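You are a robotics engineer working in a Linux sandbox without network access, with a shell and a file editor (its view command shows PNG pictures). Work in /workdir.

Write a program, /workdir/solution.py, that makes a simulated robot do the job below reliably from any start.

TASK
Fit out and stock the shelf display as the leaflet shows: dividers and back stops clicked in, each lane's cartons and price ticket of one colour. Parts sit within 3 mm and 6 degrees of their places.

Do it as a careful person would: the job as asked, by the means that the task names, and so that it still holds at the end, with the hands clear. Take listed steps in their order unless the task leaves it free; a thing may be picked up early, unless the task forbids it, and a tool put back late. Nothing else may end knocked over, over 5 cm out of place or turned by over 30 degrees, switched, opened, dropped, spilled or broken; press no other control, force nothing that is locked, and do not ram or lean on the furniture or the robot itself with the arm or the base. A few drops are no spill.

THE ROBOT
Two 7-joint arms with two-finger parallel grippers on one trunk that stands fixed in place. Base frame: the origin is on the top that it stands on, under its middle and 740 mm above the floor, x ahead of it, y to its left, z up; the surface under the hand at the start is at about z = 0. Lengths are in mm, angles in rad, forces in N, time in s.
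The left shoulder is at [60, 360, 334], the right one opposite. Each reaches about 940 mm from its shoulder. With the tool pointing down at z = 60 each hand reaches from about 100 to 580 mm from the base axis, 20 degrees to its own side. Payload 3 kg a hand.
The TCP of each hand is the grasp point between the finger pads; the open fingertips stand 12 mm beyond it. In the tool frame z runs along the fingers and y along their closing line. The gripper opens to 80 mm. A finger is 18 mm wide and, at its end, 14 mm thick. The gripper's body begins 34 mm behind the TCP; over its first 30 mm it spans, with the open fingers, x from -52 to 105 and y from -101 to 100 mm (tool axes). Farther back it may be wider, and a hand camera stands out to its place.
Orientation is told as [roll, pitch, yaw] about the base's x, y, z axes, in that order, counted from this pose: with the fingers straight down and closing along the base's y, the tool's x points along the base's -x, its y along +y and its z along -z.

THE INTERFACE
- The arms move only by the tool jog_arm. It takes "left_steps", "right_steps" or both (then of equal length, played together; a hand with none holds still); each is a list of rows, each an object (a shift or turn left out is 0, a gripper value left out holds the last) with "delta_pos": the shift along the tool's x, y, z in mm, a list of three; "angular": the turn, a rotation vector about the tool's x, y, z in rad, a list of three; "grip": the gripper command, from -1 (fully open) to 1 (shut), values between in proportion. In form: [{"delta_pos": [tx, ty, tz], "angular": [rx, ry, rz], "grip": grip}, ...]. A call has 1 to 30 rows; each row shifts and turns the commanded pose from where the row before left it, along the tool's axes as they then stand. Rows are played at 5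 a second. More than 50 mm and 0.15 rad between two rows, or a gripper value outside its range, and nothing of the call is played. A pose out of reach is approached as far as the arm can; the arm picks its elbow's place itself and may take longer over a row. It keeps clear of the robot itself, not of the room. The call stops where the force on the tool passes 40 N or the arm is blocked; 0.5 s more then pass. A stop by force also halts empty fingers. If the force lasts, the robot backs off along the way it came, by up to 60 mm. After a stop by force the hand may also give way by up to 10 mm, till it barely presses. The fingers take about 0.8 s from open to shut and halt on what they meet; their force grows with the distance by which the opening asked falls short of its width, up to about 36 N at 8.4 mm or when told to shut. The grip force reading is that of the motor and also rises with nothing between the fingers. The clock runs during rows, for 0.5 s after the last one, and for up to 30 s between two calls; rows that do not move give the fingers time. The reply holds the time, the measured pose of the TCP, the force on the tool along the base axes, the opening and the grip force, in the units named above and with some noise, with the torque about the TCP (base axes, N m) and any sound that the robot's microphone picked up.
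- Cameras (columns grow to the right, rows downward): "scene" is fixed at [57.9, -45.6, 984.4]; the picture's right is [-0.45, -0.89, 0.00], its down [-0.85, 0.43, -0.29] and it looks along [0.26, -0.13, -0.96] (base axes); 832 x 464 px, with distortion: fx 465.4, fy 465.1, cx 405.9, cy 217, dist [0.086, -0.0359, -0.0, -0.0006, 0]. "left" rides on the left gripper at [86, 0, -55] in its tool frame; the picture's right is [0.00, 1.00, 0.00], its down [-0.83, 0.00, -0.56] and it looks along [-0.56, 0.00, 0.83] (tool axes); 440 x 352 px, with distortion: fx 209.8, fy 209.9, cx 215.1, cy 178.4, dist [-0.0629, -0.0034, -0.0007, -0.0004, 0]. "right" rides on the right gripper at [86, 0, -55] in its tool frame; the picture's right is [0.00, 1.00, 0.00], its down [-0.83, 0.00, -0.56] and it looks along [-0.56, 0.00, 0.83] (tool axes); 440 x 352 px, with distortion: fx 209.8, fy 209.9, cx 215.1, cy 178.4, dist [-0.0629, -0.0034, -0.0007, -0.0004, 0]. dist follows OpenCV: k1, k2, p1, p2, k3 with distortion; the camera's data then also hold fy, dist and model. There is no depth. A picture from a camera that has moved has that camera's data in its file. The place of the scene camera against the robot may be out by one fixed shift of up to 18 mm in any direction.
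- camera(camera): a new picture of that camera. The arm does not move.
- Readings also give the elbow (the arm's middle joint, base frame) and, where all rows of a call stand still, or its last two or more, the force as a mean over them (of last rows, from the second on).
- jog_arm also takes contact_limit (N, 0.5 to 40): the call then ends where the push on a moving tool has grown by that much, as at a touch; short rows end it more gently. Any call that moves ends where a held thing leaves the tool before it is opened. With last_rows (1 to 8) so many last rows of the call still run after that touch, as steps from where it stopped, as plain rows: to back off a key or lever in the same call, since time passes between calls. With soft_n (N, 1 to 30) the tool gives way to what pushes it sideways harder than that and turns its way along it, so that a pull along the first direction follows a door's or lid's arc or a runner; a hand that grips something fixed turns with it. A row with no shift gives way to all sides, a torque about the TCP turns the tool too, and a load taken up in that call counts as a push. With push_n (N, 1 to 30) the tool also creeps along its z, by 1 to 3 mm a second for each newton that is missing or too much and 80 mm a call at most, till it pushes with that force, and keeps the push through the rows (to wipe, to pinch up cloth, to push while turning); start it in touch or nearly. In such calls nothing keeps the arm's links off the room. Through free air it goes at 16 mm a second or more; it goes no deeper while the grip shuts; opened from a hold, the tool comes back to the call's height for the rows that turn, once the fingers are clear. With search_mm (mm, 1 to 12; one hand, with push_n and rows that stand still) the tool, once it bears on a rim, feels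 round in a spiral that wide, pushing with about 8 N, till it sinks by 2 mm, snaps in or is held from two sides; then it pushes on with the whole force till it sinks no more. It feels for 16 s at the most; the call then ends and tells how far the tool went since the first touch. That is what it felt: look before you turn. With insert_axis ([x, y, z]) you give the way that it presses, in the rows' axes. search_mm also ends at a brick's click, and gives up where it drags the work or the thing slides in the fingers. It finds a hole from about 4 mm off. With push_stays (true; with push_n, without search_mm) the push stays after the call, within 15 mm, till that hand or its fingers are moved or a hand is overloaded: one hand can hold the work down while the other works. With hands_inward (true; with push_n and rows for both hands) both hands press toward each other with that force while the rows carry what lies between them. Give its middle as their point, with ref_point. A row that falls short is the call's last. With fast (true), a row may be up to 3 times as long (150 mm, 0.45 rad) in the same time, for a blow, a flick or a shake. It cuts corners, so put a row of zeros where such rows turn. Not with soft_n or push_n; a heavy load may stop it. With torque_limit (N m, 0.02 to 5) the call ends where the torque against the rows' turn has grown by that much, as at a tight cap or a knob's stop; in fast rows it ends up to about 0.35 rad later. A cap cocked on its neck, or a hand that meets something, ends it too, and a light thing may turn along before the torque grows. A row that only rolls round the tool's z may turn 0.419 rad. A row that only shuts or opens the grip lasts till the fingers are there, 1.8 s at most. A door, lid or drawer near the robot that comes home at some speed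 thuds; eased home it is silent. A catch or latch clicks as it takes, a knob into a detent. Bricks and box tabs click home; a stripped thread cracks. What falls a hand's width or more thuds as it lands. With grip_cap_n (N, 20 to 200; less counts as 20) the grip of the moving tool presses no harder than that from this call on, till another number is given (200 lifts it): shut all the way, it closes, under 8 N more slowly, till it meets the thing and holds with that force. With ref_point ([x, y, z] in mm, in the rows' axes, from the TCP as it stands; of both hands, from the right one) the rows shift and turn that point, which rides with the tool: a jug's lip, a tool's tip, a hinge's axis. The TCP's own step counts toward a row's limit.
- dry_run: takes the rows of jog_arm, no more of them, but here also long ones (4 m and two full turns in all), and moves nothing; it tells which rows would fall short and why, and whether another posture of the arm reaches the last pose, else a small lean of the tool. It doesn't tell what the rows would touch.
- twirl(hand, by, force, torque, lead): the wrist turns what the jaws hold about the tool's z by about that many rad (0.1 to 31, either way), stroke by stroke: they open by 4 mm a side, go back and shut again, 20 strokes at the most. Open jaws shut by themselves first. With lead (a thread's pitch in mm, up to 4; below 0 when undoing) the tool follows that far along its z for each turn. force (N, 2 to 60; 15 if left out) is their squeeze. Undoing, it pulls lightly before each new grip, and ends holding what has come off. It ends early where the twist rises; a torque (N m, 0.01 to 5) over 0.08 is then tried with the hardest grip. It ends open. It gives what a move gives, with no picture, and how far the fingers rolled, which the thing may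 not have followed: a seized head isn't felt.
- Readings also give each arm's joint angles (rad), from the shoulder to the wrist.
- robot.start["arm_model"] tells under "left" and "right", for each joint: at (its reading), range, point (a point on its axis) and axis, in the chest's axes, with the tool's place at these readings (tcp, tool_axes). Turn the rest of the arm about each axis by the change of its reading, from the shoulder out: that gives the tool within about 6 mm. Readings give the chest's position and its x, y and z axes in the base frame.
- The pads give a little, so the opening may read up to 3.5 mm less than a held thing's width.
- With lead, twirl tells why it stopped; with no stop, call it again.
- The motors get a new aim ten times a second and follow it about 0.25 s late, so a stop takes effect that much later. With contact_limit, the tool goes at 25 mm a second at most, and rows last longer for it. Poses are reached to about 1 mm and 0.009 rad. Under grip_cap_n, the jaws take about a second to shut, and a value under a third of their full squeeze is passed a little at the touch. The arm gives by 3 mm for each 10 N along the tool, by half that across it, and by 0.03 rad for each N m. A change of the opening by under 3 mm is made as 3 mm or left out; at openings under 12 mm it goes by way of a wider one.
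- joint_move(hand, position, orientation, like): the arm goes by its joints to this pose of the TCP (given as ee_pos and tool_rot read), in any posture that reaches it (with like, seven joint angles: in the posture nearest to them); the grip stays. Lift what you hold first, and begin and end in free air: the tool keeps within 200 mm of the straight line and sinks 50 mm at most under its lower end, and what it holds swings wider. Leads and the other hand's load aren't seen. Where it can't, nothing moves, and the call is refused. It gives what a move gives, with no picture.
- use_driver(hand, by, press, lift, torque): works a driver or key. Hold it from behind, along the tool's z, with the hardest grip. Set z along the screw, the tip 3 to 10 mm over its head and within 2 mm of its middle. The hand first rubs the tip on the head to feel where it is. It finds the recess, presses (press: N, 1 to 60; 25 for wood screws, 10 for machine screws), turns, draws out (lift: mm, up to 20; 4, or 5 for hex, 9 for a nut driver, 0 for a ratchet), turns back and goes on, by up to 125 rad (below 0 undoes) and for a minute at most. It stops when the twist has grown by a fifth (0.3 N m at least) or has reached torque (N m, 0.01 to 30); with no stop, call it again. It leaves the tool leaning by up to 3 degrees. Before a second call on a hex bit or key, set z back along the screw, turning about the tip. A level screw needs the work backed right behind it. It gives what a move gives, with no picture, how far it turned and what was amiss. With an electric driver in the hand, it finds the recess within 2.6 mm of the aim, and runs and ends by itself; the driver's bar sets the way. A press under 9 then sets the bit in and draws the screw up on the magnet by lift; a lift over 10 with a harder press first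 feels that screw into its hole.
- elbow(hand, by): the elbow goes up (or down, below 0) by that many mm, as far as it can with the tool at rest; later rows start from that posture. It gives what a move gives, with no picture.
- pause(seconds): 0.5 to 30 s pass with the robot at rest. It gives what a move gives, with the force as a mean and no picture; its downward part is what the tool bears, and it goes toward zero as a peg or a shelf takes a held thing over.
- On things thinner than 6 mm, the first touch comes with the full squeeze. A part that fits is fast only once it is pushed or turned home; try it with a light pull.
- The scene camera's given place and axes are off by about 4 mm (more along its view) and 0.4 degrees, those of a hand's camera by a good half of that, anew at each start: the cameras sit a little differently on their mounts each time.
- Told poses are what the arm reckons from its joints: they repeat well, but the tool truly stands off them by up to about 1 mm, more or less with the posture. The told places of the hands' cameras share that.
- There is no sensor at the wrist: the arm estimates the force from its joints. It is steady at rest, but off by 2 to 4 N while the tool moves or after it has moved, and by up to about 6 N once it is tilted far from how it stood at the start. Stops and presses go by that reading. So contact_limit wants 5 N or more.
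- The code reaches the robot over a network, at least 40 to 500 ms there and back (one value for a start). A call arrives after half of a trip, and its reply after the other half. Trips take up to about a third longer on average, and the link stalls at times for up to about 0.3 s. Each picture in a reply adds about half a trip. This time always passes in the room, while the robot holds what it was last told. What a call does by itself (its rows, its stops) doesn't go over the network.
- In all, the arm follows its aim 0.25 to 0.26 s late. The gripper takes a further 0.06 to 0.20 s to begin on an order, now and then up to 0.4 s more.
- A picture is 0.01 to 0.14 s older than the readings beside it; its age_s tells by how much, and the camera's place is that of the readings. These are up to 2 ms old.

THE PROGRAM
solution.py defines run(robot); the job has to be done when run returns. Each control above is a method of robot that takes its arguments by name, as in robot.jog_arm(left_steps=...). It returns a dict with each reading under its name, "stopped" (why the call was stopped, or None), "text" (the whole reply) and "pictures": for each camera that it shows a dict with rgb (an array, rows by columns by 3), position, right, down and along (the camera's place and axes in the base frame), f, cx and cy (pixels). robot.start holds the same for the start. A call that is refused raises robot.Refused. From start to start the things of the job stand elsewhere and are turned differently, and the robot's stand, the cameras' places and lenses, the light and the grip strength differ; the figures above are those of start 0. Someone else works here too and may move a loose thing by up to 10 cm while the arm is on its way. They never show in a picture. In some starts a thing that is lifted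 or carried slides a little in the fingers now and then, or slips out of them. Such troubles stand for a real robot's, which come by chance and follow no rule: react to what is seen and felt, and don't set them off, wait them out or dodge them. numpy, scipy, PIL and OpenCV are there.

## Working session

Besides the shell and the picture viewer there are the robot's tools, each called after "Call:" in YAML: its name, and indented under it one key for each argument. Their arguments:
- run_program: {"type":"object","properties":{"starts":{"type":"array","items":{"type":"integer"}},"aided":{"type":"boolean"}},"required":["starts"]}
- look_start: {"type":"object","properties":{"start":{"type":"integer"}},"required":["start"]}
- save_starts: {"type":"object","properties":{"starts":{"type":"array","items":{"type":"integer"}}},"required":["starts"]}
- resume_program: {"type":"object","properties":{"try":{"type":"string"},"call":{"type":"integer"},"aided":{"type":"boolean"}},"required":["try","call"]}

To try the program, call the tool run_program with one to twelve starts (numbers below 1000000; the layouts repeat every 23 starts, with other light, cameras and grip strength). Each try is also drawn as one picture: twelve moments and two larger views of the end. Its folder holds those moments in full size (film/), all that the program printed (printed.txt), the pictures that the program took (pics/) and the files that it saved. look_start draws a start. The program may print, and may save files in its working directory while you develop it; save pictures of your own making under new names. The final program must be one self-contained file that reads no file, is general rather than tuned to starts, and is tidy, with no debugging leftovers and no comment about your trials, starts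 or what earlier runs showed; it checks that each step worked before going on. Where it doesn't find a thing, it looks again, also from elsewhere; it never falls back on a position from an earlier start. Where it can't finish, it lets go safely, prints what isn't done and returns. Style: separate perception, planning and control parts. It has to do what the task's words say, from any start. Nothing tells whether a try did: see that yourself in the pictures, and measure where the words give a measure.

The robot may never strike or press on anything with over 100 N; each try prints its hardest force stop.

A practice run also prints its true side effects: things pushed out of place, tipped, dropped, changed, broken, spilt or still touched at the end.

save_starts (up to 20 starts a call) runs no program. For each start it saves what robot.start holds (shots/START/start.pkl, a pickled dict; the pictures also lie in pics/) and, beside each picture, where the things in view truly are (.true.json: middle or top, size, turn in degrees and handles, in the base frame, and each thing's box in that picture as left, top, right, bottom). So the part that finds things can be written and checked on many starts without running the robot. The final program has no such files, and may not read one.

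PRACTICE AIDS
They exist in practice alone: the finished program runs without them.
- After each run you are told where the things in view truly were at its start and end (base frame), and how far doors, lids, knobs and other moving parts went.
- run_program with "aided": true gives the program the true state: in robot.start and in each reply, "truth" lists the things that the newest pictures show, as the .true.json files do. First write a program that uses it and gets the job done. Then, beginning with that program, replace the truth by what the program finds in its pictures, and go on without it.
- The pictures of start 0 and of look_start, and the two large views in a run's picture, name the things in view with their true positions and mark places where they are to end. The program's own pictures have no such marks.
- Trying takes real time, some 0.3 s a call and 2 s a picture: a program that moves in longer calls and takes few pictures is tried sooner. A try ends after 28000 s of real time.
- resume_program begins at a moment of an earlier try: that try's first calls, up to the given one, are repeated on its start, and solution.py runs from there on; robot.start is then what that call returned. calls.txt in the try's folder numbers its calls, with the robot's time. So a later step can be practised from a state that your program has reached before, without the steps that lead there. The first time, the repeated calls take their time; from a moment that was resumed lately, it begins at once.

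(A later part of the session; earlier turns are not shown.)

```bash
cd /workdir; for s in 5 6 7 8 9; do echo "== $s"; python3 dev/tr.py 22 $s | grep -E '\*\*|HELD|J\(' | sed -E 's/is not seen to stand as it was put/NOTSTAND/; s/thing has moved/MOVED/; s/needs another way down/WAY/; s/did not go home/NOHOME/' | cut -c1-200; done
```

```text
== 5
79 divider (207,130) >(235,-174) c3.6 l lw7<0 **fingers missed the divider
343 fence (231,-358) >(301,-144) c4.0 l lw44<15 g43.2 HELD[1.7,0.1,4.5,-0.0,9.3,-0.0] **fence WAY
   362 re HELD[-0.1,0.1,0.2,0.0,-3.0,-0.1] **fence WAY
   365 re T-0.5,0.6,9.4 S-2.2 V0.8,1.7,0,0,0,-0.3m0.18 **fence NOTSTAND
571 orange carton (592,-528) >(277,-143) c2.8 r rw50<0 g49.3 T-0.5,0.4,11.2 **orange carton NOHOME
   606 re T0.2,0.1,4.6 **orange carton NOHOME
   620 re HELD[-0.9,0.1,7.5,-0.0,-6.8,0.0] **orange carton WAY
681 green carton (375,-8) >(280,-77) c1.9 l lw50<0 **MOVED
699 green carton (375,-8) >(279,-77) c4.3 r rw50<0 **MOVED
725 green carton (375,-8) >(279,-77) c2.1 l lw50<0 g48.7 **green carton NOHOME
   751 re HELD[0.0,-0.0,4.1,-0.1,-0.3,0.0] **green carton WAY
805 blue ticket (182,-432) >(323,-211) c4.6 r rw48<50 g47.3 HELD[-14.0,-0.0,9.3,-0.0,-6.4,0.0] V0,-0.7,0,0,0,2.5m0.20 **blue ticket NOTSTAND
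845 blue ticket (338,-207) >(322,-211) c3.0 l lw48<8 **blue ticket needs another grasp
852 blue ticket (334,-209) >(322,-211) c2.3 l lw48<22 **blue ticket is not seen where it was
871 blue ticket (337,-207) >(322,-211) c2.5 l lw48<22 **MOVED
== 6
517 blue carton (80,-534) >(265,-73) c10.7 r rw50<0 **right arm finds no free way
518 blue carton (80,-534) >(265,-73) c12.7 r rw50<0 **fingers missed the blue carton **right arm finds no free way
541 blue carton (78,-533) >(265,-73) c14.6 r rw50<0 **right arm finds no free way
542 blue carton (78,-533) >(265,-73) c16.6 r rw50<0 **right arm finds no free way
543 blue carton (78,-533) >(265,-73) c18.6 r rw50<0 **fingers missed the blue carton **right arm finds no free way
555 blue carton (78,-533) >(265,-73) c20.6 r rw50<0 **fingers missed the blue carton **right arm finds no free way
567 blue carton (77,-533) >(265,-73) c22.6 r rw50<0 **right arm finds no free way
568 blue carton (77,-533) >(265,-73) c24.6 r rw50<0 **fingers missed the blue carton **right arm finds no free way
580 blue carton (77,-533) >(265,-73) c26.6 r rw50<0 **right arm finds no free way
581 blue carton (77,-533) >(265,-73) c28.6 r rw50<0 **right arm finds no free way
582 orange ticket (227,-465) >(217,-139) c7.0 r rw48<50 **right arm finds no free way
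== 7
345 fence (253,-480) >(239,-73) c5.1 r rw3<30 g3.1 HELD[1.0,0.1,1.6,-0.0,0.7,0.0] **fence WAY
389 fence (251,-405) >(239,-207) c6.5 l lw44<8 g43.2 **MOVED
   431 re HELD[0.2,0.5,-0.4,-0.2,4.0,-0.0] **fence WAY
   435 re HELD[-0.2,-0.1,1.4,0.1,-8.6,-0.0] T0.4,-0.4,6.6 S-1.2 V-2.3,-4.1,0,0,0,0m0.67 **fence NOTSTAND
502 fence (210,-137) >(239,-206) c4.1 l lw44<8 g43.2 HELD[0.2,0.4,0.7,-0.1,6.3,0.0] T0,0.1,7.4 P-0.1 V-0.8,0.9,0,0,0,-0.5m0.83
645 green ticket (201,-332) >(253,-480) rest c26.6 r rw48<14 g47.6 HELD[0.2,0.2,1.6,-0.0,-3.7,-0.1] T0.7,-0.2,-0.9 V0,0.2,0,0,0,0.8m0.74
== 8
199 back stop (275,-434) >(370,-164) c5.5 r rw4<15 g3.5 **right arm was stopped (right hand): the held thi **back stop slipped out of the fingers
276 back stop (298,-616) >(369,-163) HANDOVER c7.6 r lw4<0 **back stop needs another grasp
280 back stop (297,-615) >(369,-163) HANDOVER c8.0 r lw4<0 g35.2 g3.2 HELD[-0.1,-0.0,4.5,0.1,-0.4,-0.0] **MOVED
610 orange carton (80,-202) >(160,-177) rest c9.8 l lw34<30 g33.5 **left arm finds no free way
679 blue carton (590,-404) >(296,-164) c10.0 r rw50<45 g49.0 J([308 -140.5 184.5] [-1.4 0 -0.6] row 9 (right hand): the arm was blocked (arm near the robot's body); the ) **right hand was stopped on i
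   717 re J([307.8 -139.3 183.9] [0.1 0.9 0.1] row 9 (right hand): the arm was blocked (arm near the robot's body); th) **right hand was stopped on its way down
   739 re J([304.1 -141 182.8] [0.5 -1.9 -0.1] row 10 (right hand): the arm was blocked (arm near the robot's body); t) **right hand was stopped on its way down
   764 re J([307.6 -138.6 185.3] [0 -0.8 0.2] row 9 (right hand): the arm was blocked (arm near the robot's body); the) **right hand was stopped on its way down **right arm does not reach a posture
   791 re HELD[-2.7,-0.3,2.6,0.0,-0.8,-0.0] **blue carton WAY
810 blue carton (160,-177) >(296,-164) c2.8 l lw50<0 **blue carton needs another grasp
852 green carton (471,-472) >(298,-296) c4.4 r rw50<15 J([475.1 -475.2 106.8] [-0.4 -0.5 1] row 1 (right hand): the force on the tool passed its limit at 40 N (the) **right hand was stopped on its way
892 green carton (471,-472) >(297,-296) c4.7 r rw50<15 J([476.1 -475.5 106.4] [-0.7 -1 3.4] row 1 (right hand): touch ['stops so far: 6, the hardest at 40 N', "sto) **fingers missed the green carton
932 green carton (471,-472) >(298,-297) c4.6 r rw50<15 J([482.4 -478 104.6] [-0.7 1.2 2.2] row 1 (right hand): touch ['stops so far: 6, the hardest at 40 N', "stop) **fingers missed the green carton
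== 9
 J([553.6 -81.8 322.2] [-1 -1.2 -0.8] ['head pan, tilt: [-0.675, 1.093]']) J([69.6 -779.1 330.2] [-0.6 -1.1 -0.5] ['head pan, tilt: [-0.675, 1.093]'])
28 stop's (331,-340) >(371,-340) rest c1.9 l lw43<0 J([331.1 -340.3 36.3] [0.7 -1.3 1.9] ['head pan, tilt: [-0.675, 1.093]']) J([331.8 -339.2 36.1] [1 -1.2 1.5] ['head pan, tilt: [-0.675, 1.093]']) J(
49 divider (237,26) >(339,-241) c1.5 l lw7<0 J([246.4 26.7 79.7] [0.5 -0.7 1] ['head pan, tilt: [-0.675, 1.093]']) J([247.2 26 81.1] [-0.1 -0.1 -0.7] ['head pan, tilt: [-0.675, 1.093]']) J([245.7 27.1
81 divider (237,-19) >(338,-307) c1.1 l lw7<0 J([246.2 -19.4 79.8] [-1.2 -1.4 1] ['head pan, tilt: [-0.675, 1.093]']) J([246.5 -19.5 80.8] [-1.4 -0.7 0.7] ['head pan, tilt: [-0.675, 1.093]']) J([246.5
113 divider (237,-65) >(337,-373) c1.3 l lw7<0 J([246.4 -64.9 80] [-1.3 -0.7 1.6] ['head pan, tilt: [-0.675, 1.093]']) J([245.6 -65.9 80.8] [0.1 -0.5 0.7] ['head pan, tilt: [-0.675, 1.093]']) J([245.9
144 divider (237,-111) >(337,-439) c2.8 r rw7<15 J([268.4 -111.5 81.7] [-0.4 -1.3 0.8] ['head pan, tilt: [-0.675, 1.093]']) J([268.7 -111.4 82.9] [0.4 -1.4 0.2] ['head pan, tilt: [-0.675, 1.093]']) J(
   178 re J([368.2 -439.5 68.5] [-1.4 0.2 0.2] ['head pan, tilt: [-0.675, 1.093]']) T-0.3,0.3,0.9 P0.4 P0.3 P0.2 J([369 -439.8 60.6] [-0.1 -0.4 -2.6] ['head pan, tilt: [-0.675, 1.093]']) J([368.2 -439
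195 back stop (235,-588) >(371,-339) c4.1 r rw4<15 J([221.6 -596 88.6] [0.5 1.4 1.5] ['head pan, tilt: [-0.675, 1.093]']) J([221.4 -594.7 88.7] [0.3 0.9 1.1] ['head pan, tilt: [-0.675, 1.093]']) J([22
224 back stop (218,-515) >(372,-274) c5.5 r rw4<30 J([205.9 -532 90.8] [-0.6 -1 0.7] ['head pan, tilt: [-0.675, 1.093]']) J([206.3 -531.1 90.9] [-1.4 -1 0.2] ['head pan, tilt: [-0.675, 1.093]']) J([20
255 back stop (253,-689) >(370,-406) HANDOVER c7.1 r lw4<15 **back stop needs another grasp
259 back stop (252,-687) >(370,-406) HANDOVER c7.1 r lw4<15 J([252 -684.9 59.9] [0.7 -1.4 -0.2] ['head pan, tilt: [-0.675, 1.093]']) J([251.8 -685.3 64.9] [1.2 -0.1 -1.7] ['head pan, tilt: [-0.675, 1.
318 fence (190,-675) >(273,-340) c4.3 r rw3<8 J([192 -677.3 66.2] [-0.4 -0.5 0.6] ['head pan, tilt: [-0.675, 1.093]']) J([191.2 -676.7 67.4] [-0.1 -0.7 -0.2] ['head pan, tilt: [-0.675, 1.093]']) J([19
354 fence (173,-602) >(273,-274) c4.4 r rw3<30 J([174.3 -608 73.9] [2.2 -1.8 1.9] ['head pan, tilt: [-0.675, 1.093]']) J([174.6 -609.1 71.5] [1.3 -1 1] ['head pan, tilt: [-0.675, 1.093]']) J([174.6 -6
385 fence (155,-529) >(272,-406) c4.7 r rw3<45 J([157.8 -538.4 68.9] [1.5 -0.9 0.6] ['head pan, tilt: [-0.675, 1.093]']) J([157.8 -538.2 69.9] [1.1 -1.3 0.1] ['head pan, tilt: [-0.675, 1.093]']) J([15
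   402 re HELD[-10.7,-0.2,13.2,0.1,0.1,0.0] **fence WAY
   405 re J([271.2 -413.3 94] [1 -2.6 1.3] ['head pan, tilt: [-0.675, 1.093]']) J([273.5 -413.2 93.6] [0.5 -2.2 -3.3] ['head pan, tilt: [-0.675, 1.093]']) J([271.4 -413.7 93.6] [1.1 -2.5 -2.6] ['head 
427 orange carton (567,-744) >(335,-340) c3.0 r rw50<8 J([566.5 -742.5 104] [0.2 -0.2 -0.5] ['head pan, tilt: [-0.675, 1.093]']) J([567.3 -743.2 104.2] [-0.9 -0.1 -0.8] ['head pan, tilt: [-0.675, 1.09
472 blue carton (550,-568) >(334,-273) c3.4 r rw34<0 J([550.2 -568.2 102] [0.4 0.7 1.1] ['head pan, tilt: [-0.675, 1.093]']) J([551 -569.2 101] [0.3 1.3 -0.3] ['head pan, tilt: [-0.675, 1.093]']) J([5
513 green carton (470,-514) >(333,-405) c3.4 r rw34<15 J([474 -511.6 103.9] [-1 -0.2 -0.6] ['head pan, tilt: [-0.675, 1.093]']) J([472.4 -511.9 103.3] [0.4 -0.1 -1.1] ['head pan, tilt: [-0.675, 1.093]
550 orange carton (340,-534) >(297,-339) c3.9 r rw50<15 J([342.8 -536.9 103.1] [-0.8 0.2 1.3] ['head pan, tilt: [-0.675, 1.093]']) J([342.5 -537 104.4] [-0.4 0.7 0.7] ['head pan, tilt: [-0.675, 1.093]
589 blue carton (417,-786) >(297,-273) c5.6 r rw50<15 J([420.5 -785.3 103] [-1.1 -0.6 -0.4] ['head pan, tilt: [-0.675, 1.093]']) J([421.3 -785.7 103.4] [-1.1 -0.1 -0.7] ['head pan, tilt: [-0.675, 1.09
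628 green carton (480,-606) >(297,-406) c4.6 r rw50<15 J([485.4 -606.8 103.3] [0 0.3 -0.3] ['head pan, tilt: [-0.675, 1.093]']) J([483.9 -606.7 103.3] [0.1 0.3 -0.8] ['head pan, tilt: [-0.675, 1.093]'
   658 re J([301.9 -405.3 177.8] [-0.8 0.3 -0.1] ['head pan, tilt: [-0.675, 1.093]']) T0.2,-0.3,11.4 **green carton NOHOME J([300.3 -405.5 125.8] [0.4 -0.3 -2.5] ['head pan, tilt: [-0.675, 1.093]']) J
   672 re J([301.4 -405.3 178.4] [0.7 0.4 1.5] ['head pan, tilt: [-0.675, 1.093]']) T0.2,-0.5,11.3 **green carton NOHOME J([300.7 -405.2 125.1] [0.1 0.4 -3.1] ['head pan, tilt: [-0.675, 1.093]']) J([3
   686 re J([300.9 -405.4 178.3] [0.9 -0.5 0.2] ['head pan, tilt: [-0.675, 1.093]']) T0,-0.1,11.7 **green carton NOHOME J([300.9 -405.3 125.4] [-1.9 -0.5 -3.9] ['head pan, tilt: [-0.675, 1.093]']) J([
   700 re J([345.2 -771.6 83.9] [-0.8 0.8 -0.3] ['head pan, tilt: [-0.675, 1.093]']) J([343.8 -771.6 84] [-0.7 -0.3 -0.1] ['head pan, tilt: [-0.675, 1.093]']) J([344.7 -772.3 83.9] [-0.5 -0.4 -0.4] ['
716 green carton (340,-772) >(297,-405) c4.8 r rw50<15 J([337.9 -772.2 104.1] [0.2 -0.7 0.9] ['head pan, tilt: [-0.675, 1.093]']) J([338.2 -771.9 104.2] [0.1 -0.5 0.6] ['head pan, tilt: [-0.675, 1.093
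757 orange ticket (144,-686) >(248,-339) c8.9 r rw48<8 J([141.6 -687.6 59.4] [-0.4 0.5 -0.8] ['head pan, tilt: [-0.675, 1.093]']) J([142.4 -686.8 59.4] [-0.1 -0.3 -0.6] ['head pan, tilt: [-0.675, 1.09
   793 re J([188.8 -676.5 55.2] [-0.6 0.4 1.1] ['head pan, tilt: [-0.675, 1.093]']) T-0.7,-0.2,3.5 P3.4 P3.4 **orange ticket NOHOME J([189.7 -675.3 51.1] [0.8 0.6 -2] ['head pan, tilt: [-0.675, 1.093]
   810 re J([189.2 -675.9 55.7] [0.7 0.1 0.6] ['head pan, tilt: [-0.675, 1.093]']) T-0.6,0.3,3.5 P3.5 P3.5 **orange ticket NOHOME J([189.6 -675.9 51.6] [0 0.6 -1.2] ['head pan, tilt: [-0.675, 1.093]']
   823 re J([188.8 -676.1 55.4] [0.4 0.7 0.3] ['head pan, tilt: [-0.675, 1.093]']) T-0.5,-0,3.5 P3.7 P3.5 **orange ticket NOHOME J([189.3 -676.4 50.4] [1.6 0.3 -0.9] ['head pan, tilt: [-0.675, 1.093]'
   836 re J([189 -675.7 55.1] [-1 0.2 0.8] ['head pan, tilt: [-0.675, 1.093]']) T-0.6,-0.4,3.3 P3.2 P3.4 **orange ticket NOHOME J([189.1 -675.6 50.6] [-0.5 1.3 -2.4] ['head pan, tilt: [-0.675, 1.093]'
   849 re J([190 -675.9 55.2] [0 1.4 1.1] ['head pan, tilt: [-0.675, 1.093]']) T-1,-0.4,3.3 P3.3 P3.1 **orange ticket NOHOME J([189.5 -675.8 51] [-1 1.4 -2.7] ['head pan, tilt: [-0.675, 1.093]']) J([1
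   862 re J([190 -675.6 55.8] [1.2 0 -0.6] ['head pan, tilt: [-0.675, 1.093]']) T-0.3,-0.3,3.4 P3.2 P3.2 **orange ticket NOHOME J([190.1 -676.3 49.9] [0.1 0.1 -2.6] ['head pan, tilt: [-0.675, 1.093]']
```

```bash
cd /workdir; python3 - <<'E'
s=open('dev/trace.py').read()
s=s.replace("if 'so far' not in x]","if x.startswith('heard')]")
open('dev/trace.py','w').write(s)
E
for f in runs/022_*/trace.txt; do python3 - $f <<'E'
import sys,re
out=[]
for l in open(sys.argv[1]):
    m=re.search(r"\[['\"](hardest|stops so|head pan|heard).*$",l)
    if m:
        h=re.findall(r"heard[^'\"]*",m[0]); l=l[:m.start()]+(str(h) if h else '')+'\n'
        if re.search(r"   jog \[[^]]*\] \[[^]]*\] *$",l.rstrip('\n')): continue
    out.append(l)
open(sys.argv[1],'w').write(''.join(out))
E
done; W=200 dev/tx.sh 22 6 516 543 'locate6' | head -30; echo; W=220 dev/tx.sh 22 8 679 700 'locate6'; W=220 dev/tx.sh 22 8 852 875 'locate6'
```

```text
 517 976.1 CARRY blue carton [80.3 -534.8 0 37 0.] -> [265.6 -73.3 7 90.1 0.] seat cost 10.7
 take right c7.5 w50 o64.0 tip[0 -8 68.] lean0 n3 h90 q[1 0.6 -2.8 2.9 -2.4 -0.5 -1.4]
 leave right c1.8 w50 o53.2 tip[0 -8 68.] lean0 n2 h140 q[1.2 -0.5 -0.3 2.8 -0.2 0.9 -2.1]
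 518 979.0 SETBACK the right arm finds no free way
 518 979.0 CARRY blue carton [80.3 -534.8 0 37 0.] -> [265.6 -73.3 7 90.1 0.] seat cost 12.7
 take right c7.5 w50 o64.0 tip[0 -8 68.] lean0 n3 h90 q[1 0.6 -2.8 2.9 -2.4 -0.5 -1.4]
 leave right c1.8 w50 o53.2 tip[0 -8 68.] lean0 n2 h140 q[1.2 -0.5 -0.3 2.8 -0.2 0.9 -2.1]
 533 1006.9 locate5 blue carton [80.3 -534.8] [-0.8 1.9 0 0 0 -1.] m0.80 n139 t0.9 v1 | true [-0.5 -0.2 0.] dyaw -1 tilt 0/0
 533 1006.9 locate5 blue carton [80.3 -534.8] [-0.8 1.9 0 0 0 -1.] m0.80 n139 t0.9 v1 | true [-0.5 -0.2 0.] dyaw -1 tilt 0/0
 535 1012.7 locate3 blue carton [78.5 -533.8] [-0.4 0.8 0 0 0 -0.4] m0.77 n150 t1.0 v1 | true [0.3 -0.6 0.] dyaw -1 tilt 0/0
 535 1012.7 locate3 blue carton [78.5 -533.8] [-0.3 0.4 0 0 0 -0.1] m0.75 n290 t1.0 v2 | true [-0 -0.3 0.] dyaw -1 tilt 0/0
 539 1017.5 SETBACK the fingers missed the blue carton
 541 1020.5 LOOK AGAIN [78 -534 40.] []
 541 1020.5 SETBACK the right arm finds no free way
 541 1020.5 base [0 0 0 0 0 0.] m0.00 n0
 541 1020.5 CARRY blue carton [78 -533.7 0 35.9 0.] -> [265.6 -73.3 7 90.1 0.] seat cost 14.6
 take right c7.4 w50 o64.0 tip[0 -8 68.] lean0 n3 h90 q[1 0.6 -2.8 2.9 -2.4 -0.5 -1.4]
 leave right c1.8 w50 o53.2 tip[0 -8 68.] lean0 n2 h140 q[1.2 -0.5 -0.3 2.8 -0.2 0.9 -2.1]
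 542 1024.5 SETBACK the right arm finds no free way
 542 1024.5 CARRY blue carton [78 -533.7 0 35.9 0.] -> [265.6 -73.3 7 90.1 0.] seat cost 16.6
 take right c7.4 w50 o64.0 tip[0 -8 68.] lean0 n3 h90 q[1 0.6 -2.8 2.9 -2.4 -0.5 -1.4]
 leave right c1.8 w50 o53.2 tip[0 -8 68.] lean0 n2 h140 q[1.2 -0.5 -0.3 2.8 -0.2 0.9 -2.1]
 543 1028.5 SETBACK the right arm finds no free way
 543 1028.5 CARRY blue carton [78 -533.7 0 35.9 0.] -> [265.6 -73.3 7 90.1 0.] seat cost 18.6
 take right c7.4 w50 o64.0 tip[0 -8 68.] lean0 n3 h90 q[1 0.6 -2.8 2.9 -2.4 -0.5 -1.4]
 leave right c1.8 w50 o53.2 tip[0 -8 68.] lean0 n2 h140 q[1.2 -0.5 -0.3 2.8 -0.2 0.9 -2.1]

 679 1166.0 CARRY blue carton [590.7 -404 0 110.3 0.] -> [296 -164.1 7 91 0.] seat cost 10.0
 take right c1.2 w50 o64.0 tip[0 8 68.] lean45 n2 h140 q[0.2 -0.1 -0.2 2.5 1.7 0.3 1.2]
 leave right c6.5 w50 o53.2 tip[0 8 68.] lean45 n3 h90 q[-0.5 -0.9 1.2 2.8 -2 -0.3 -0.2]
 686 1181.1 locate5 blue carton [590.7 -404.] [-0.2 0.3 0 0 0 -0.6] m0.84 n66 t1.0 v1 | true [-0.5 0.3 0.] dyaw 0 tilt 0/0
 686 1181.1 locate5 blue carton [590.7 -404.] [-0.2 0.3 0 0 0 -0.6] m0.84 n66 t1.0 v1 | true [-0.5 0.3 0.] dyaw 0 tilt 0/0
 688 1187.7 locate3 blue carton [590.5 -404.3] [0.1 -0.4 0 0 0 0.4] m0.81 n66 t1.0 v1 | true [-0.9 -0 0.] dyaw -0 tilt 0/0
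 688 1187.7 locate3 blue carton [590.5 -404.3] [0.1 -0.3 0 0 0 0.2] m0.81 n132 t1.0 v2 | true [-0.7 0.1 0.] dyaw 0 tilt 0/0
 693 1193.8 shut 49.0 17.4 [1.6 -0.4 -0.3] 
 852 1470.8 CARRY green carton [471.8 -472.9 0 61.5 0.] -> [298.5 -296.5 7 91 0.] seat cost 4.4
 take right c0.2 w50 o64.0 tip[0 0 71.] lean15 n2 h140 q[-0.2 -0.1 -0.1 2.4 0.1 1.1 0.2]
 leave right c2.9 w50 o53.2 tip[0 0 71.] lean15 n2 h140 q[-0.6 -1 0.9 2.8 0.7 1.5 -0.4]
 859 1482.9 locate5 green carton [471.8 -472.9] [-0.4 0.6 0 0 0 0.2] m0.59 n150 t0.7 v1 | true [0.9 -0.1 0.] dyaw -1 tilt 0/0
 859 1482.9 locate5 green carton [471.8 -472.9] [-0.4 0.6 0 0 0 0.2] m0.59 n150 t0.7 v1 | true [0.9 -0.1 0.] dyaw -1 tilt 0/0
 861 1490.7 jog [475.1 -475.2 106.8] [-0.4 -0.5 1.] row 1 (right hand): the force on the tool passed its limit at 40 N (the readings are from after the stop); the commanded pose is now the measured one 
 861 1490.7 SETBACK the right hand was stopped on its way down
 863 1495.7 LOOK AGAIN [475 -475 107.] []
 870 1508.0 base [0.8 -0.3 -0.1 0 0 -0.2] m0.76 n1030
 870 1508.0 CHANGED back stop [511.8 -712.1 0 -7.9 0.] lost 
```

```bash
cd /workdir; cat > /tmp/a.py <<'E'
exec(open('dev/load.py').read())
R=Run((22,8)); print(R.calls(850,900))
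save([draw(R.view(c),sc=1.3,text=c) for c in R.calls(850,900)[:4]],2)
L=log((22,8))
for n,k,a,r in L:
    if 857<=n<=862: print(n,k,len(a.get('right_steps',[])),r['t'],np.round(r['right_ee_pos']),np.round(r['right_joint angles'],2),np.round(r['right_force']),np.round(r['right_torque'],1),(r['stopped'] or '')[:60])
E
python3 /tmp/a.py
```

```text
[850, 859, 865, 867, 870, 874, 876, 881, 883, 885, 888, 890, 892, 896, 899]
857 joint_move 0 1481.5 [ 510. -423.  518.] [-0.1  -0.5  -0.04  2.18  0.02  1.17  0.09] [-1. -1. -0.] [-0.1 -0.2  0. ] 
858 joint_move 0 1482.9 [ 474. -475.  254.] [-0.18 -0.11 -0.12  2.37  0.05  1.14  0.18] [-2. -1.  2.] [-0.  -0.1 -0. ] 
860 jog_arm 30 1489.7 [ 473. -473.  109.] [-0.17  0.19 -0.11  2.45  0.11  0.76  0.13] [ 1. -1.  2.] [-0.1  0.1  0.1] 
861 jog_arm 1 1490.7 [ 475. -475.  107.] [-0.17  0.2  -0.11  2.45  0.1   0.75  0.13] [-0. -0.  1.] [-0.2 -0.   0. ] stopped in row 1 (right hand): the force on the tool passed 
862 jog_arm 6 1492.5 [ 475. -474.  132.] [-0.17  0.13 -0.11  2.45  0.09  0.82  0.15] [ 1. -1.  1.] [-0.1  0.2 -0. ] 
```

View /tmp/v.png

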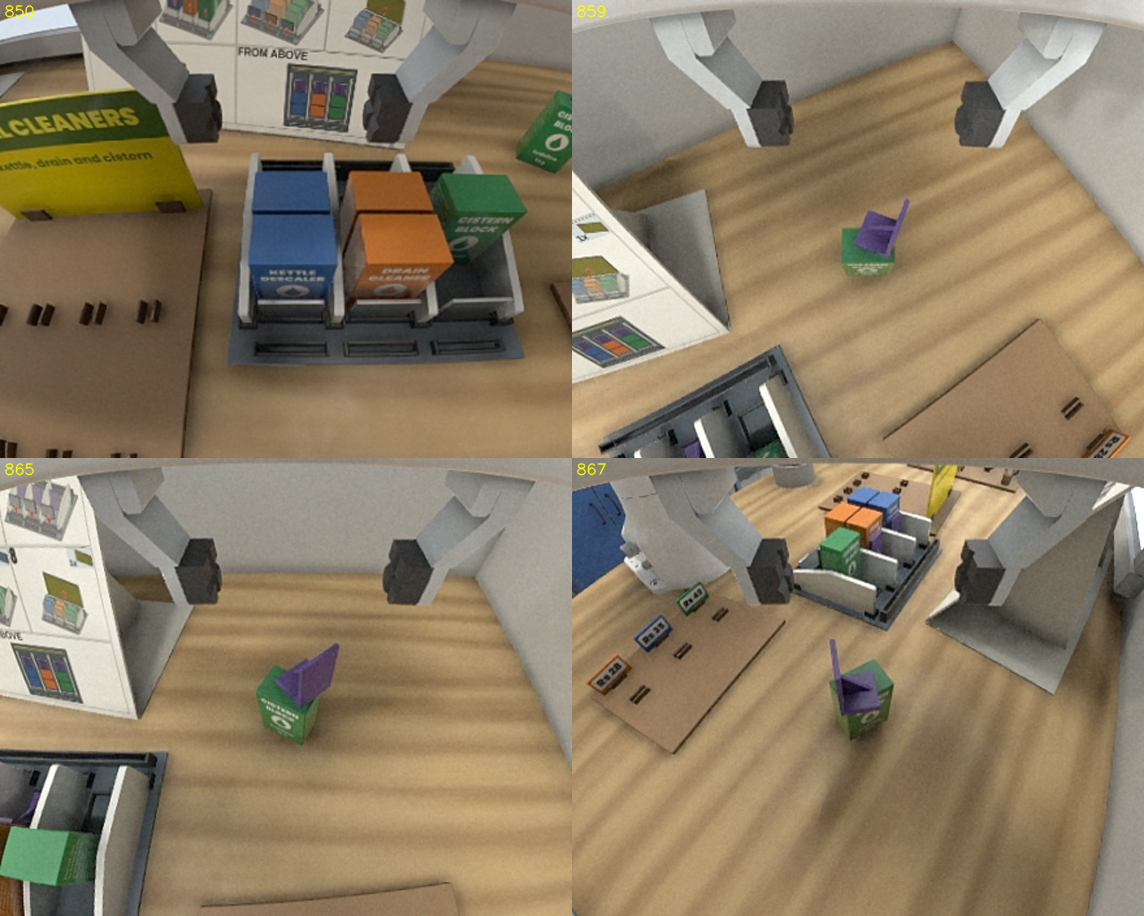

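```bash
cd /workdir; cat dev/heldset.py | head -40; cat > /tmp/a.py <<'E'
import re,glob,numpy as np,collections
for d in range(10):
    cur=''
    for l in open(f'/workdir/runs/022_start{d}/trace.txt'):
        if 'CARRY' in l: cur=' '.join(l.split('CARRY')[1].split('[')[0].split())
        if l.strip().startswith('leave'): w=l.split(); g=w[3]+re.search(r'lean\d+',l)[0]
        if '  held' in l:
            e=np.array(re.search(r'\[(.*?)\]',l)[1].split(),float)
            m=re.search(r'true \[(.*?)\] dyaw (\S+) tilt (\S+)/(\S+)',l)
            t=np.array(m[1].split(),float) if m else None
            if np.abs(e[:3]).max()>1.5 or np.abs(e[3:]).max()>2 or (m and np.abs(t).max()>2.2):
                print(d,l.split()[0],cur,g,e[[0,2,4]],re.findall(r'\[(.*?)\]',l)[1].replace(' ','')[-24:], (t,m[3],m[4]) if m else '')
E
python3 /tmp/a.py | sed 's/array//; s/  */ /g'
```

```text
# collects (kind,colour,initial held pose,[views],truth) from traced runs -> /tmp/held.pkl
exec(open('/workdir/dev/load.py').read())
import re
TN={'divider':'divider','back stop':'stop','fence':'fence','carton':'carton','ticket':'ticket','header':'header'}
def heldcases(run):
    R=Run(run); L={n:r for n,k,a,r in log(run)}; cur=None; out=[]
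    for l in R.trace:
        m=re.match(r'\s*(\d+)\s+\S+\s+(.*)',l)
        if not m: continue
        c,t=int(m[1]),m[2]
        if t.startswith('CARRY'):
            q=re.match(r'CARRY (.*?) \[\s*(\S+)\s+(\S+)',t); W=R.place(c); cur=None
            if 'HANDOVER' in t: continue
            ps=[p for p in W.parts if p.name==q[1]]
            if ps: cur=dict(p=min(ps,key=lambda p:np.linalg.norm(p.pose[:2,3]-(float(q[2]),float(q[3])))),W=W,pre=[],held=[],run=run); out.append(cur)
        elif cur is None: continue
        elif re.match(r'locate[35] ',t) and 'shut' not in cur: cur['pre'].append(c)
        elif t.startswith('shut') and 'shut' not in cur: cur['shut']=L[c]
        elif t.startswith('held'): cur['held'].append(c)
    res=[]
    for k in out:
        if 'shut' not in k or not k['held']: continue
        p=k['p']; V=[R.view(c) for c in k['pre']]; h=V[0].hand
        f=Watch(k['W']).locate(p,V,4.0); T=toolof(k['shut'],h); held=inverse(T)@f.pose
        g=min(GRASPS[p.kind],key=lambda g:apart(g.tool,inverse(held))[0]+50*apart(g.tool,inverse(held))[1])
        res.append((run,p.kind.name,p.colour,squared(held,g),g.width,k['held'][:2]))
    return res
if __name__=='__main__':
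    pickle.dump(sum((heldcases((int(sys.argv[1]),int(s))) for s in sys.argv[2:]),[]),open('/tmp/held.pkl','wb'))
0 78 divider w7lean0 [ 0. 0. -0.] 0.91,0.9,0.88,0.33 (([ 66.9, 5.4, -17.8]), '0', '0')
0 108 divider w7lean0 [0. 0. 0.] 0.84,0.84,0.83,0.33 (([132.5, 9.5, -18. ]), '0', '0')
1 107 divider w7lean0 [-0. -0. -0.2] 0.92,0.92,0.85,0.48 (([ 66.6, -3.3, -18.6]), '0', '0')
1 138 divider w7lean0 [ 0. 0. -0.1] 0.9,0.9,0.81,0.45 (([133.1, -5.3, -17.5]), '0', '0')
1 305 fence w44lean15 [ 0.2 1.4 -2.4] 0.64,0.83,0.36,0.4 (([-0.2, 0.9, 0.9]), '1', '3')
1 348 fence w44lean8 [ 0.4 -0. 7. ] 0.39,0.52,0.2,0.18 (([-0.9, 2.6, -1.2]), '0', '7')
1 351 fence w44lean8 [-0.1 -0.1 0. ] 0.33,0.37,0.17,0.18 (([-0.6, 2.4, -0.7]), '7', '0')
1 353 fence w44lean8 [0.2 0.2 1.1] 0.61,0.63,0.28,0.24 (([-0.3, 2.4, -1.5]), '7', '1')
1 785 green ticket w48lean30 [ 0.2 0.7 -2.8] 0.67,0.79,0.17,0.32 (([-0., -1., 0.]), '0', '3')
1 790 green ticket w48lean30 [-0.3 -0.8 2.6] 0.53,0.74,0.18,0.38 (([ 0.3, -0.6, -0.3]), '3', '3')
1 876 fence w44lean30 [ 0.4 1.1 -4.1] 0.39,0.51,0.16,0.09 (([-0. , 0.9, 1.4]), '2', '4')
2 110 divider w7lean0 [0. 0. 0.1] 0.79,0.78,0.61,0.34 (([ 0.1, 66.3, -19.1]), '0', '0')
2 146 divider w7lean0 [ 0.1 0.1 -0. ] 0.81,0.81,0.58,0.3 (([ 1.4, 131.9, -18. ]), '0', '0')
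2 226 back stop w4lean0 [-0.1 4.4 -1.5] 0.29,0.32,0.29,0.25 
2 658 blue carton w50lean8 [-0.4 1.5 -4.3] 0.37,0.67,0.51,0.49 (([-1.4, -0.7, 0.7]), '4', '5')
2 962 header w4lean0 [0. 0. 0.] 0.85,0.86,0.75,0.43 (([-0.2, 0.3, 2.8]), '1', '0')
3 108 divider w7lean0 [ 0. 0. -0.1] 0.9,0.9,0.89,0.26 (([-60. , 24.2, -19. ]), '0', '0')
3 142 divider w7lean15 [-0.1 -0.2 -0. ] 0.86,0.87,0.82,0.3 (([-124.4, 46.6, -18. ]), '0', '0')
4 114 divider w7lean0 [ 0.1 0.1 -0.1] 0.9,0.9,0.88,0.31 (([-64.2, -16.4, -17.5]), '0', '0')
4 146 divider w7lean0 [ 0. 0. -0.2] 0.9,0.9,0.89,0.32 (([-64.6, -15.4, -18.1]), '0', '0')
5 362 fence w44lean15 [1.7 4.5 9.3] 0.11,0.55,0.52,0.24 (([-4.9, -0.2, -0.9]), '0', '9')
5 365 fence w44lean15 [-0.1 0.2 -3. ] 0.44,0.59,0.28,0.19 (([-3.6, 0.4, -0.2]), '10', '3')
5 368 fence w44lean15 [-0. -0. -0.1] 0.5,0.58,0.23,0.24 (([-2.9, -0.2, -0.4]), '7', '0')
5 370 fence w44lean15 [ 0.3 0.2 -0. ] 0.35,0.43,0.18,0.14 (([-3.2, 0.7, 0.5]), '7', '0')
5 622 orange carton w50lean0 [-0.9 7.5 -6.8] 0.25,0.41,0.45,0.33 (([ 2.5, 0.5, 14.6]), '2', '7')
5 626 orange carton w50lean0 [0.1 0.1 0.5] 0.37,0.39,0.39,0.31 (([-0.6, 0. , 15.6]), '5', '1')
5 628 orange carton w50lean0 [-0.2 -0.2 -0.6] 0.39,0.4,0.27,0.33 (([-0.6, -0.2, 14.7]), '4', '1')
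5 753 green carton w50lean0 [ 0. 4.1 -0.3] 0.38,0.65,0.63,0.52 (([ 0.2, 0.1, -0.4]), '1', '1')
5 825 blue ticket w48lean50 [-14. 9.3 -6.4] 0.57,0.59,0.68,0.71 (([-3.6, 0.4, 17.2]), '0', '7')
6 109 divider w7lean0 [0. 0. 0.2] 0.74,0.74,0.45,0.27 (([ -0.9, 64.7, -17.9]), '0', '1')
6 155 divider w7lean0 [0.2 0.2 0.3] 0.75,0.74,0.52,0.36 (([ -0.5, 132.5, -17.5]), '0', '0')
7 109 divider w7lean0 [ 0. 0. -0.1] 0.93,0.93,0.92,0.36 (([ 1.1, 66.5, -16. ]), '0', '0')
7 145 divider w7lean0 [0. 0.1 0. ] 0.86,0.86,0.64,0.29 (([-1.00e-01, 1.32e+02, -1.81e+01]), '0', '0')
7 373 fence w3lean30 [1. 1.6 0.7] 0.62,0.74,0.57,0.42 (([ 0.1, -0.8, 0.8]), '0', '1')
7 435 fence w44lean8 [ 0.2 -0.4 4. ] 0.36,0.53,0.29,0.26 (([ 1.5, -0.8, 0.4]), '1', '4')
7 438 fence w44lean8 [-0.1 -0.1 0. ] 0.54,0.54,0.15,0.2 (([-2.5, 0.3, -0.1]), '3', '0')
7 441 fence w44lean8 [-0.2 1.4 -8.6] 0.46,0.7,0.05,0.07 (([1.2, 0.4, 0.6]), '3', '9')
7 517 fence w44lean8 [-0.1 -0.1 0. ] 0.4,0.43,0.25,0.2 (([ 2.4, -0.8, 0.8]), '9', '0')
7 519 fence w44lean8 [0.2 0.7 6.3] 0.43,0.68,0.4,0.32 (([-0.5, -0.4, -0.1]), '9', '6')
7 682 green ticket w48lean14 [ 0.2 1.6 -3.7] 0.61,0.77,0.23,0.27 (([1.2, 0.1, 1. ]), '1', '4')
8 92 divider w7lean0 [ 0. 0. -0.] 0.81,0.81,0.75,0.28 (([ -3.2, 65.9, -15.9]), '0', '0')
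8 121 divider w7lean0 [ 0. 0. -0.] 0.82,0.81,0.73,0.25 (([ -3.3, 131.4, -18. ]), '0', '0')
8 325 back stop w4lean0 [-0.1 4.5 -0.4] 0.21,0.26,0.26,0.24 
8 724 blue carton w50lean45 [ 0. 0. -0.1] 0.78,0.78,0.66,0.31 (([-2.9, 1. , -0.8]), '4', '0')
8 748 blue carton w50lean45 [ 0.1 0.1 -0. ] 0.79,0.76,0.55,0.35 (([-2.4, 0.9, -1.5]), '4', '0')
8 773 blue carton w50lean45 [ 0. 0. -0.2] 0.82,0.82,0.5,0.36 (([-2.3, 1.1, -1.1]), '4', '0')
8 798 blue carton w50lean45 [-2.7 2.6 -0.8] 0.45,0.72,0.71,0.41 (([0.2, 4.8, 0. ]), '8', '1')
8 800 blue carton w50lean45 [ 0. 0. -0.] 0.74,0.76,0.66,0.38 (([0.5, 4.1, 0.3]), '7', '0')
8 803 blue carton w50lean45 [ 0. 0. -0.1] 0.77,0.84,0.6,0.32 (([0.7, 4. , 0.3]), '7', '0')
9 133 divider w7lean0 [0. 0. 0.1] 0.82,0.81,0.78,0.31 (([ 1.9, 66.6, -17.9]), '0', '0')
9 402 fence w3lean45 [-10.5 13. 5.9] 0.59,0.67,0.67,0.7 (([ 0.8, -3.4, 16. ]), '0', '6')
9 405 fence w3lean45 [-10.7 13.2 0.1] 0.7,0.71,0.74,0.85 (([ 0.2, -2.2, 32.8]), '6', '0')
9 414 fence w3lean45 [-0.1 -0.1 -0.1] 0.82,0.83,0.86,0.9 (([ 0.5, -1.1, 32.7]), '6', '0')
9 417 fence w3lean45 [0. 0.1 0. ] 0.85,0.86,0.9,0.9 (([ 0.8, -1.7, 32.2]), '6', '0')
9 781 orange ticket w48lean8 [-1. 2.7 -3.9] 0.69,0.83,0.31,0.31 (([ 2.2, -0.2, 3.5]), '8', '4')
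9 800 orange ticket w48lean8 [ 0. 0. -0.1] 0.83,0.83,0.36,0.26 (([1.3, 0.3, 3.6]), '4', '0')
9 802 orange ticket w48lean8 [0. 0. 0.2] 0.75,0.76,0.29,0.29 (([0.8, 0. , 2.7]), '4', '0')
9 813 orange ticket w48lean8 [-0. -0. -0.2] 0.84,0.84,0.36,0.27 (([ 1.2, -0.4, 3.1]), '4', '0')
9 815 orange ticket w48lean8 [0. 0. 0.3] 0.76,0.76,0.32,0.3 (([ 1.6, -0.2, 3.5]), '4', '0')
9 826 orange ticket w48lean8 [ 0. 0. -0.3] 0.82,0.82,0.36,0.26 (([ 1.2, -0.3, 3.6]), '4', '0')
9 828 orange ticket w48lean8 [0. 0. 0.3] 0.74,0.75,0.29,0.25 (([ 0.9, -0.2, 3.5]), '4', '0')
9 839 orange ticket w48lean8 [-0. -0.1 -0.7] 0.83,0.83,0.28,0.26 (([ 1.5, -0.2, 3.9]), '4', '1')
9 841 orange ticket w48lean8 [ 0. 0. -0.] 0.71,0.71,0.24,0.24 (([ 1.7, -0.2, 3.6]), '5', '0')
9 852 orange ticket w48lean8 [ 0. 0. -0.2] 0.84,0.83,0.35,0.26 (([ 1.6, -0.2, 4. ]), '5', '0')
9 854 orange ticket w48lean8 [0. 0. 0.2] 0.76,0.77,0.31,0.3 (([ 1.5, -0.6, 3.7]), '5', '0')
9 865 orange ticket w48lean8 [-0. -0. -0.2] 0.83,0.83,0.35,0.26 (([0.9, 0.1, 3.7]), '5', '0')
9 867 orange ticket w48lean8 [0. 0. 0.2] 0.74,0.75,0.3,0.3 (([ 1.6, -0.7, 3.2]), '5', '0')
```

```bash
cd /workdir; cat > /tmp/a.py <<'E'
exec(open('dev/load.py').read())
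ims=[]
for d,c in ((1,348),(1,353),(7,435),(7,441),(5,362),(5,825),(9,402),(9,781),(4,738)):
    R=Run((22,d)); c=min(R.by,key=lambda x:abs(x-c)); ims.append(draw(R.view(c),sc=2.2,crop=(130,300,130,290),text=f'{d}/{c}'))
save(ims,3)
E
python3 /tmp/a.py
```

```text
(no output)
```

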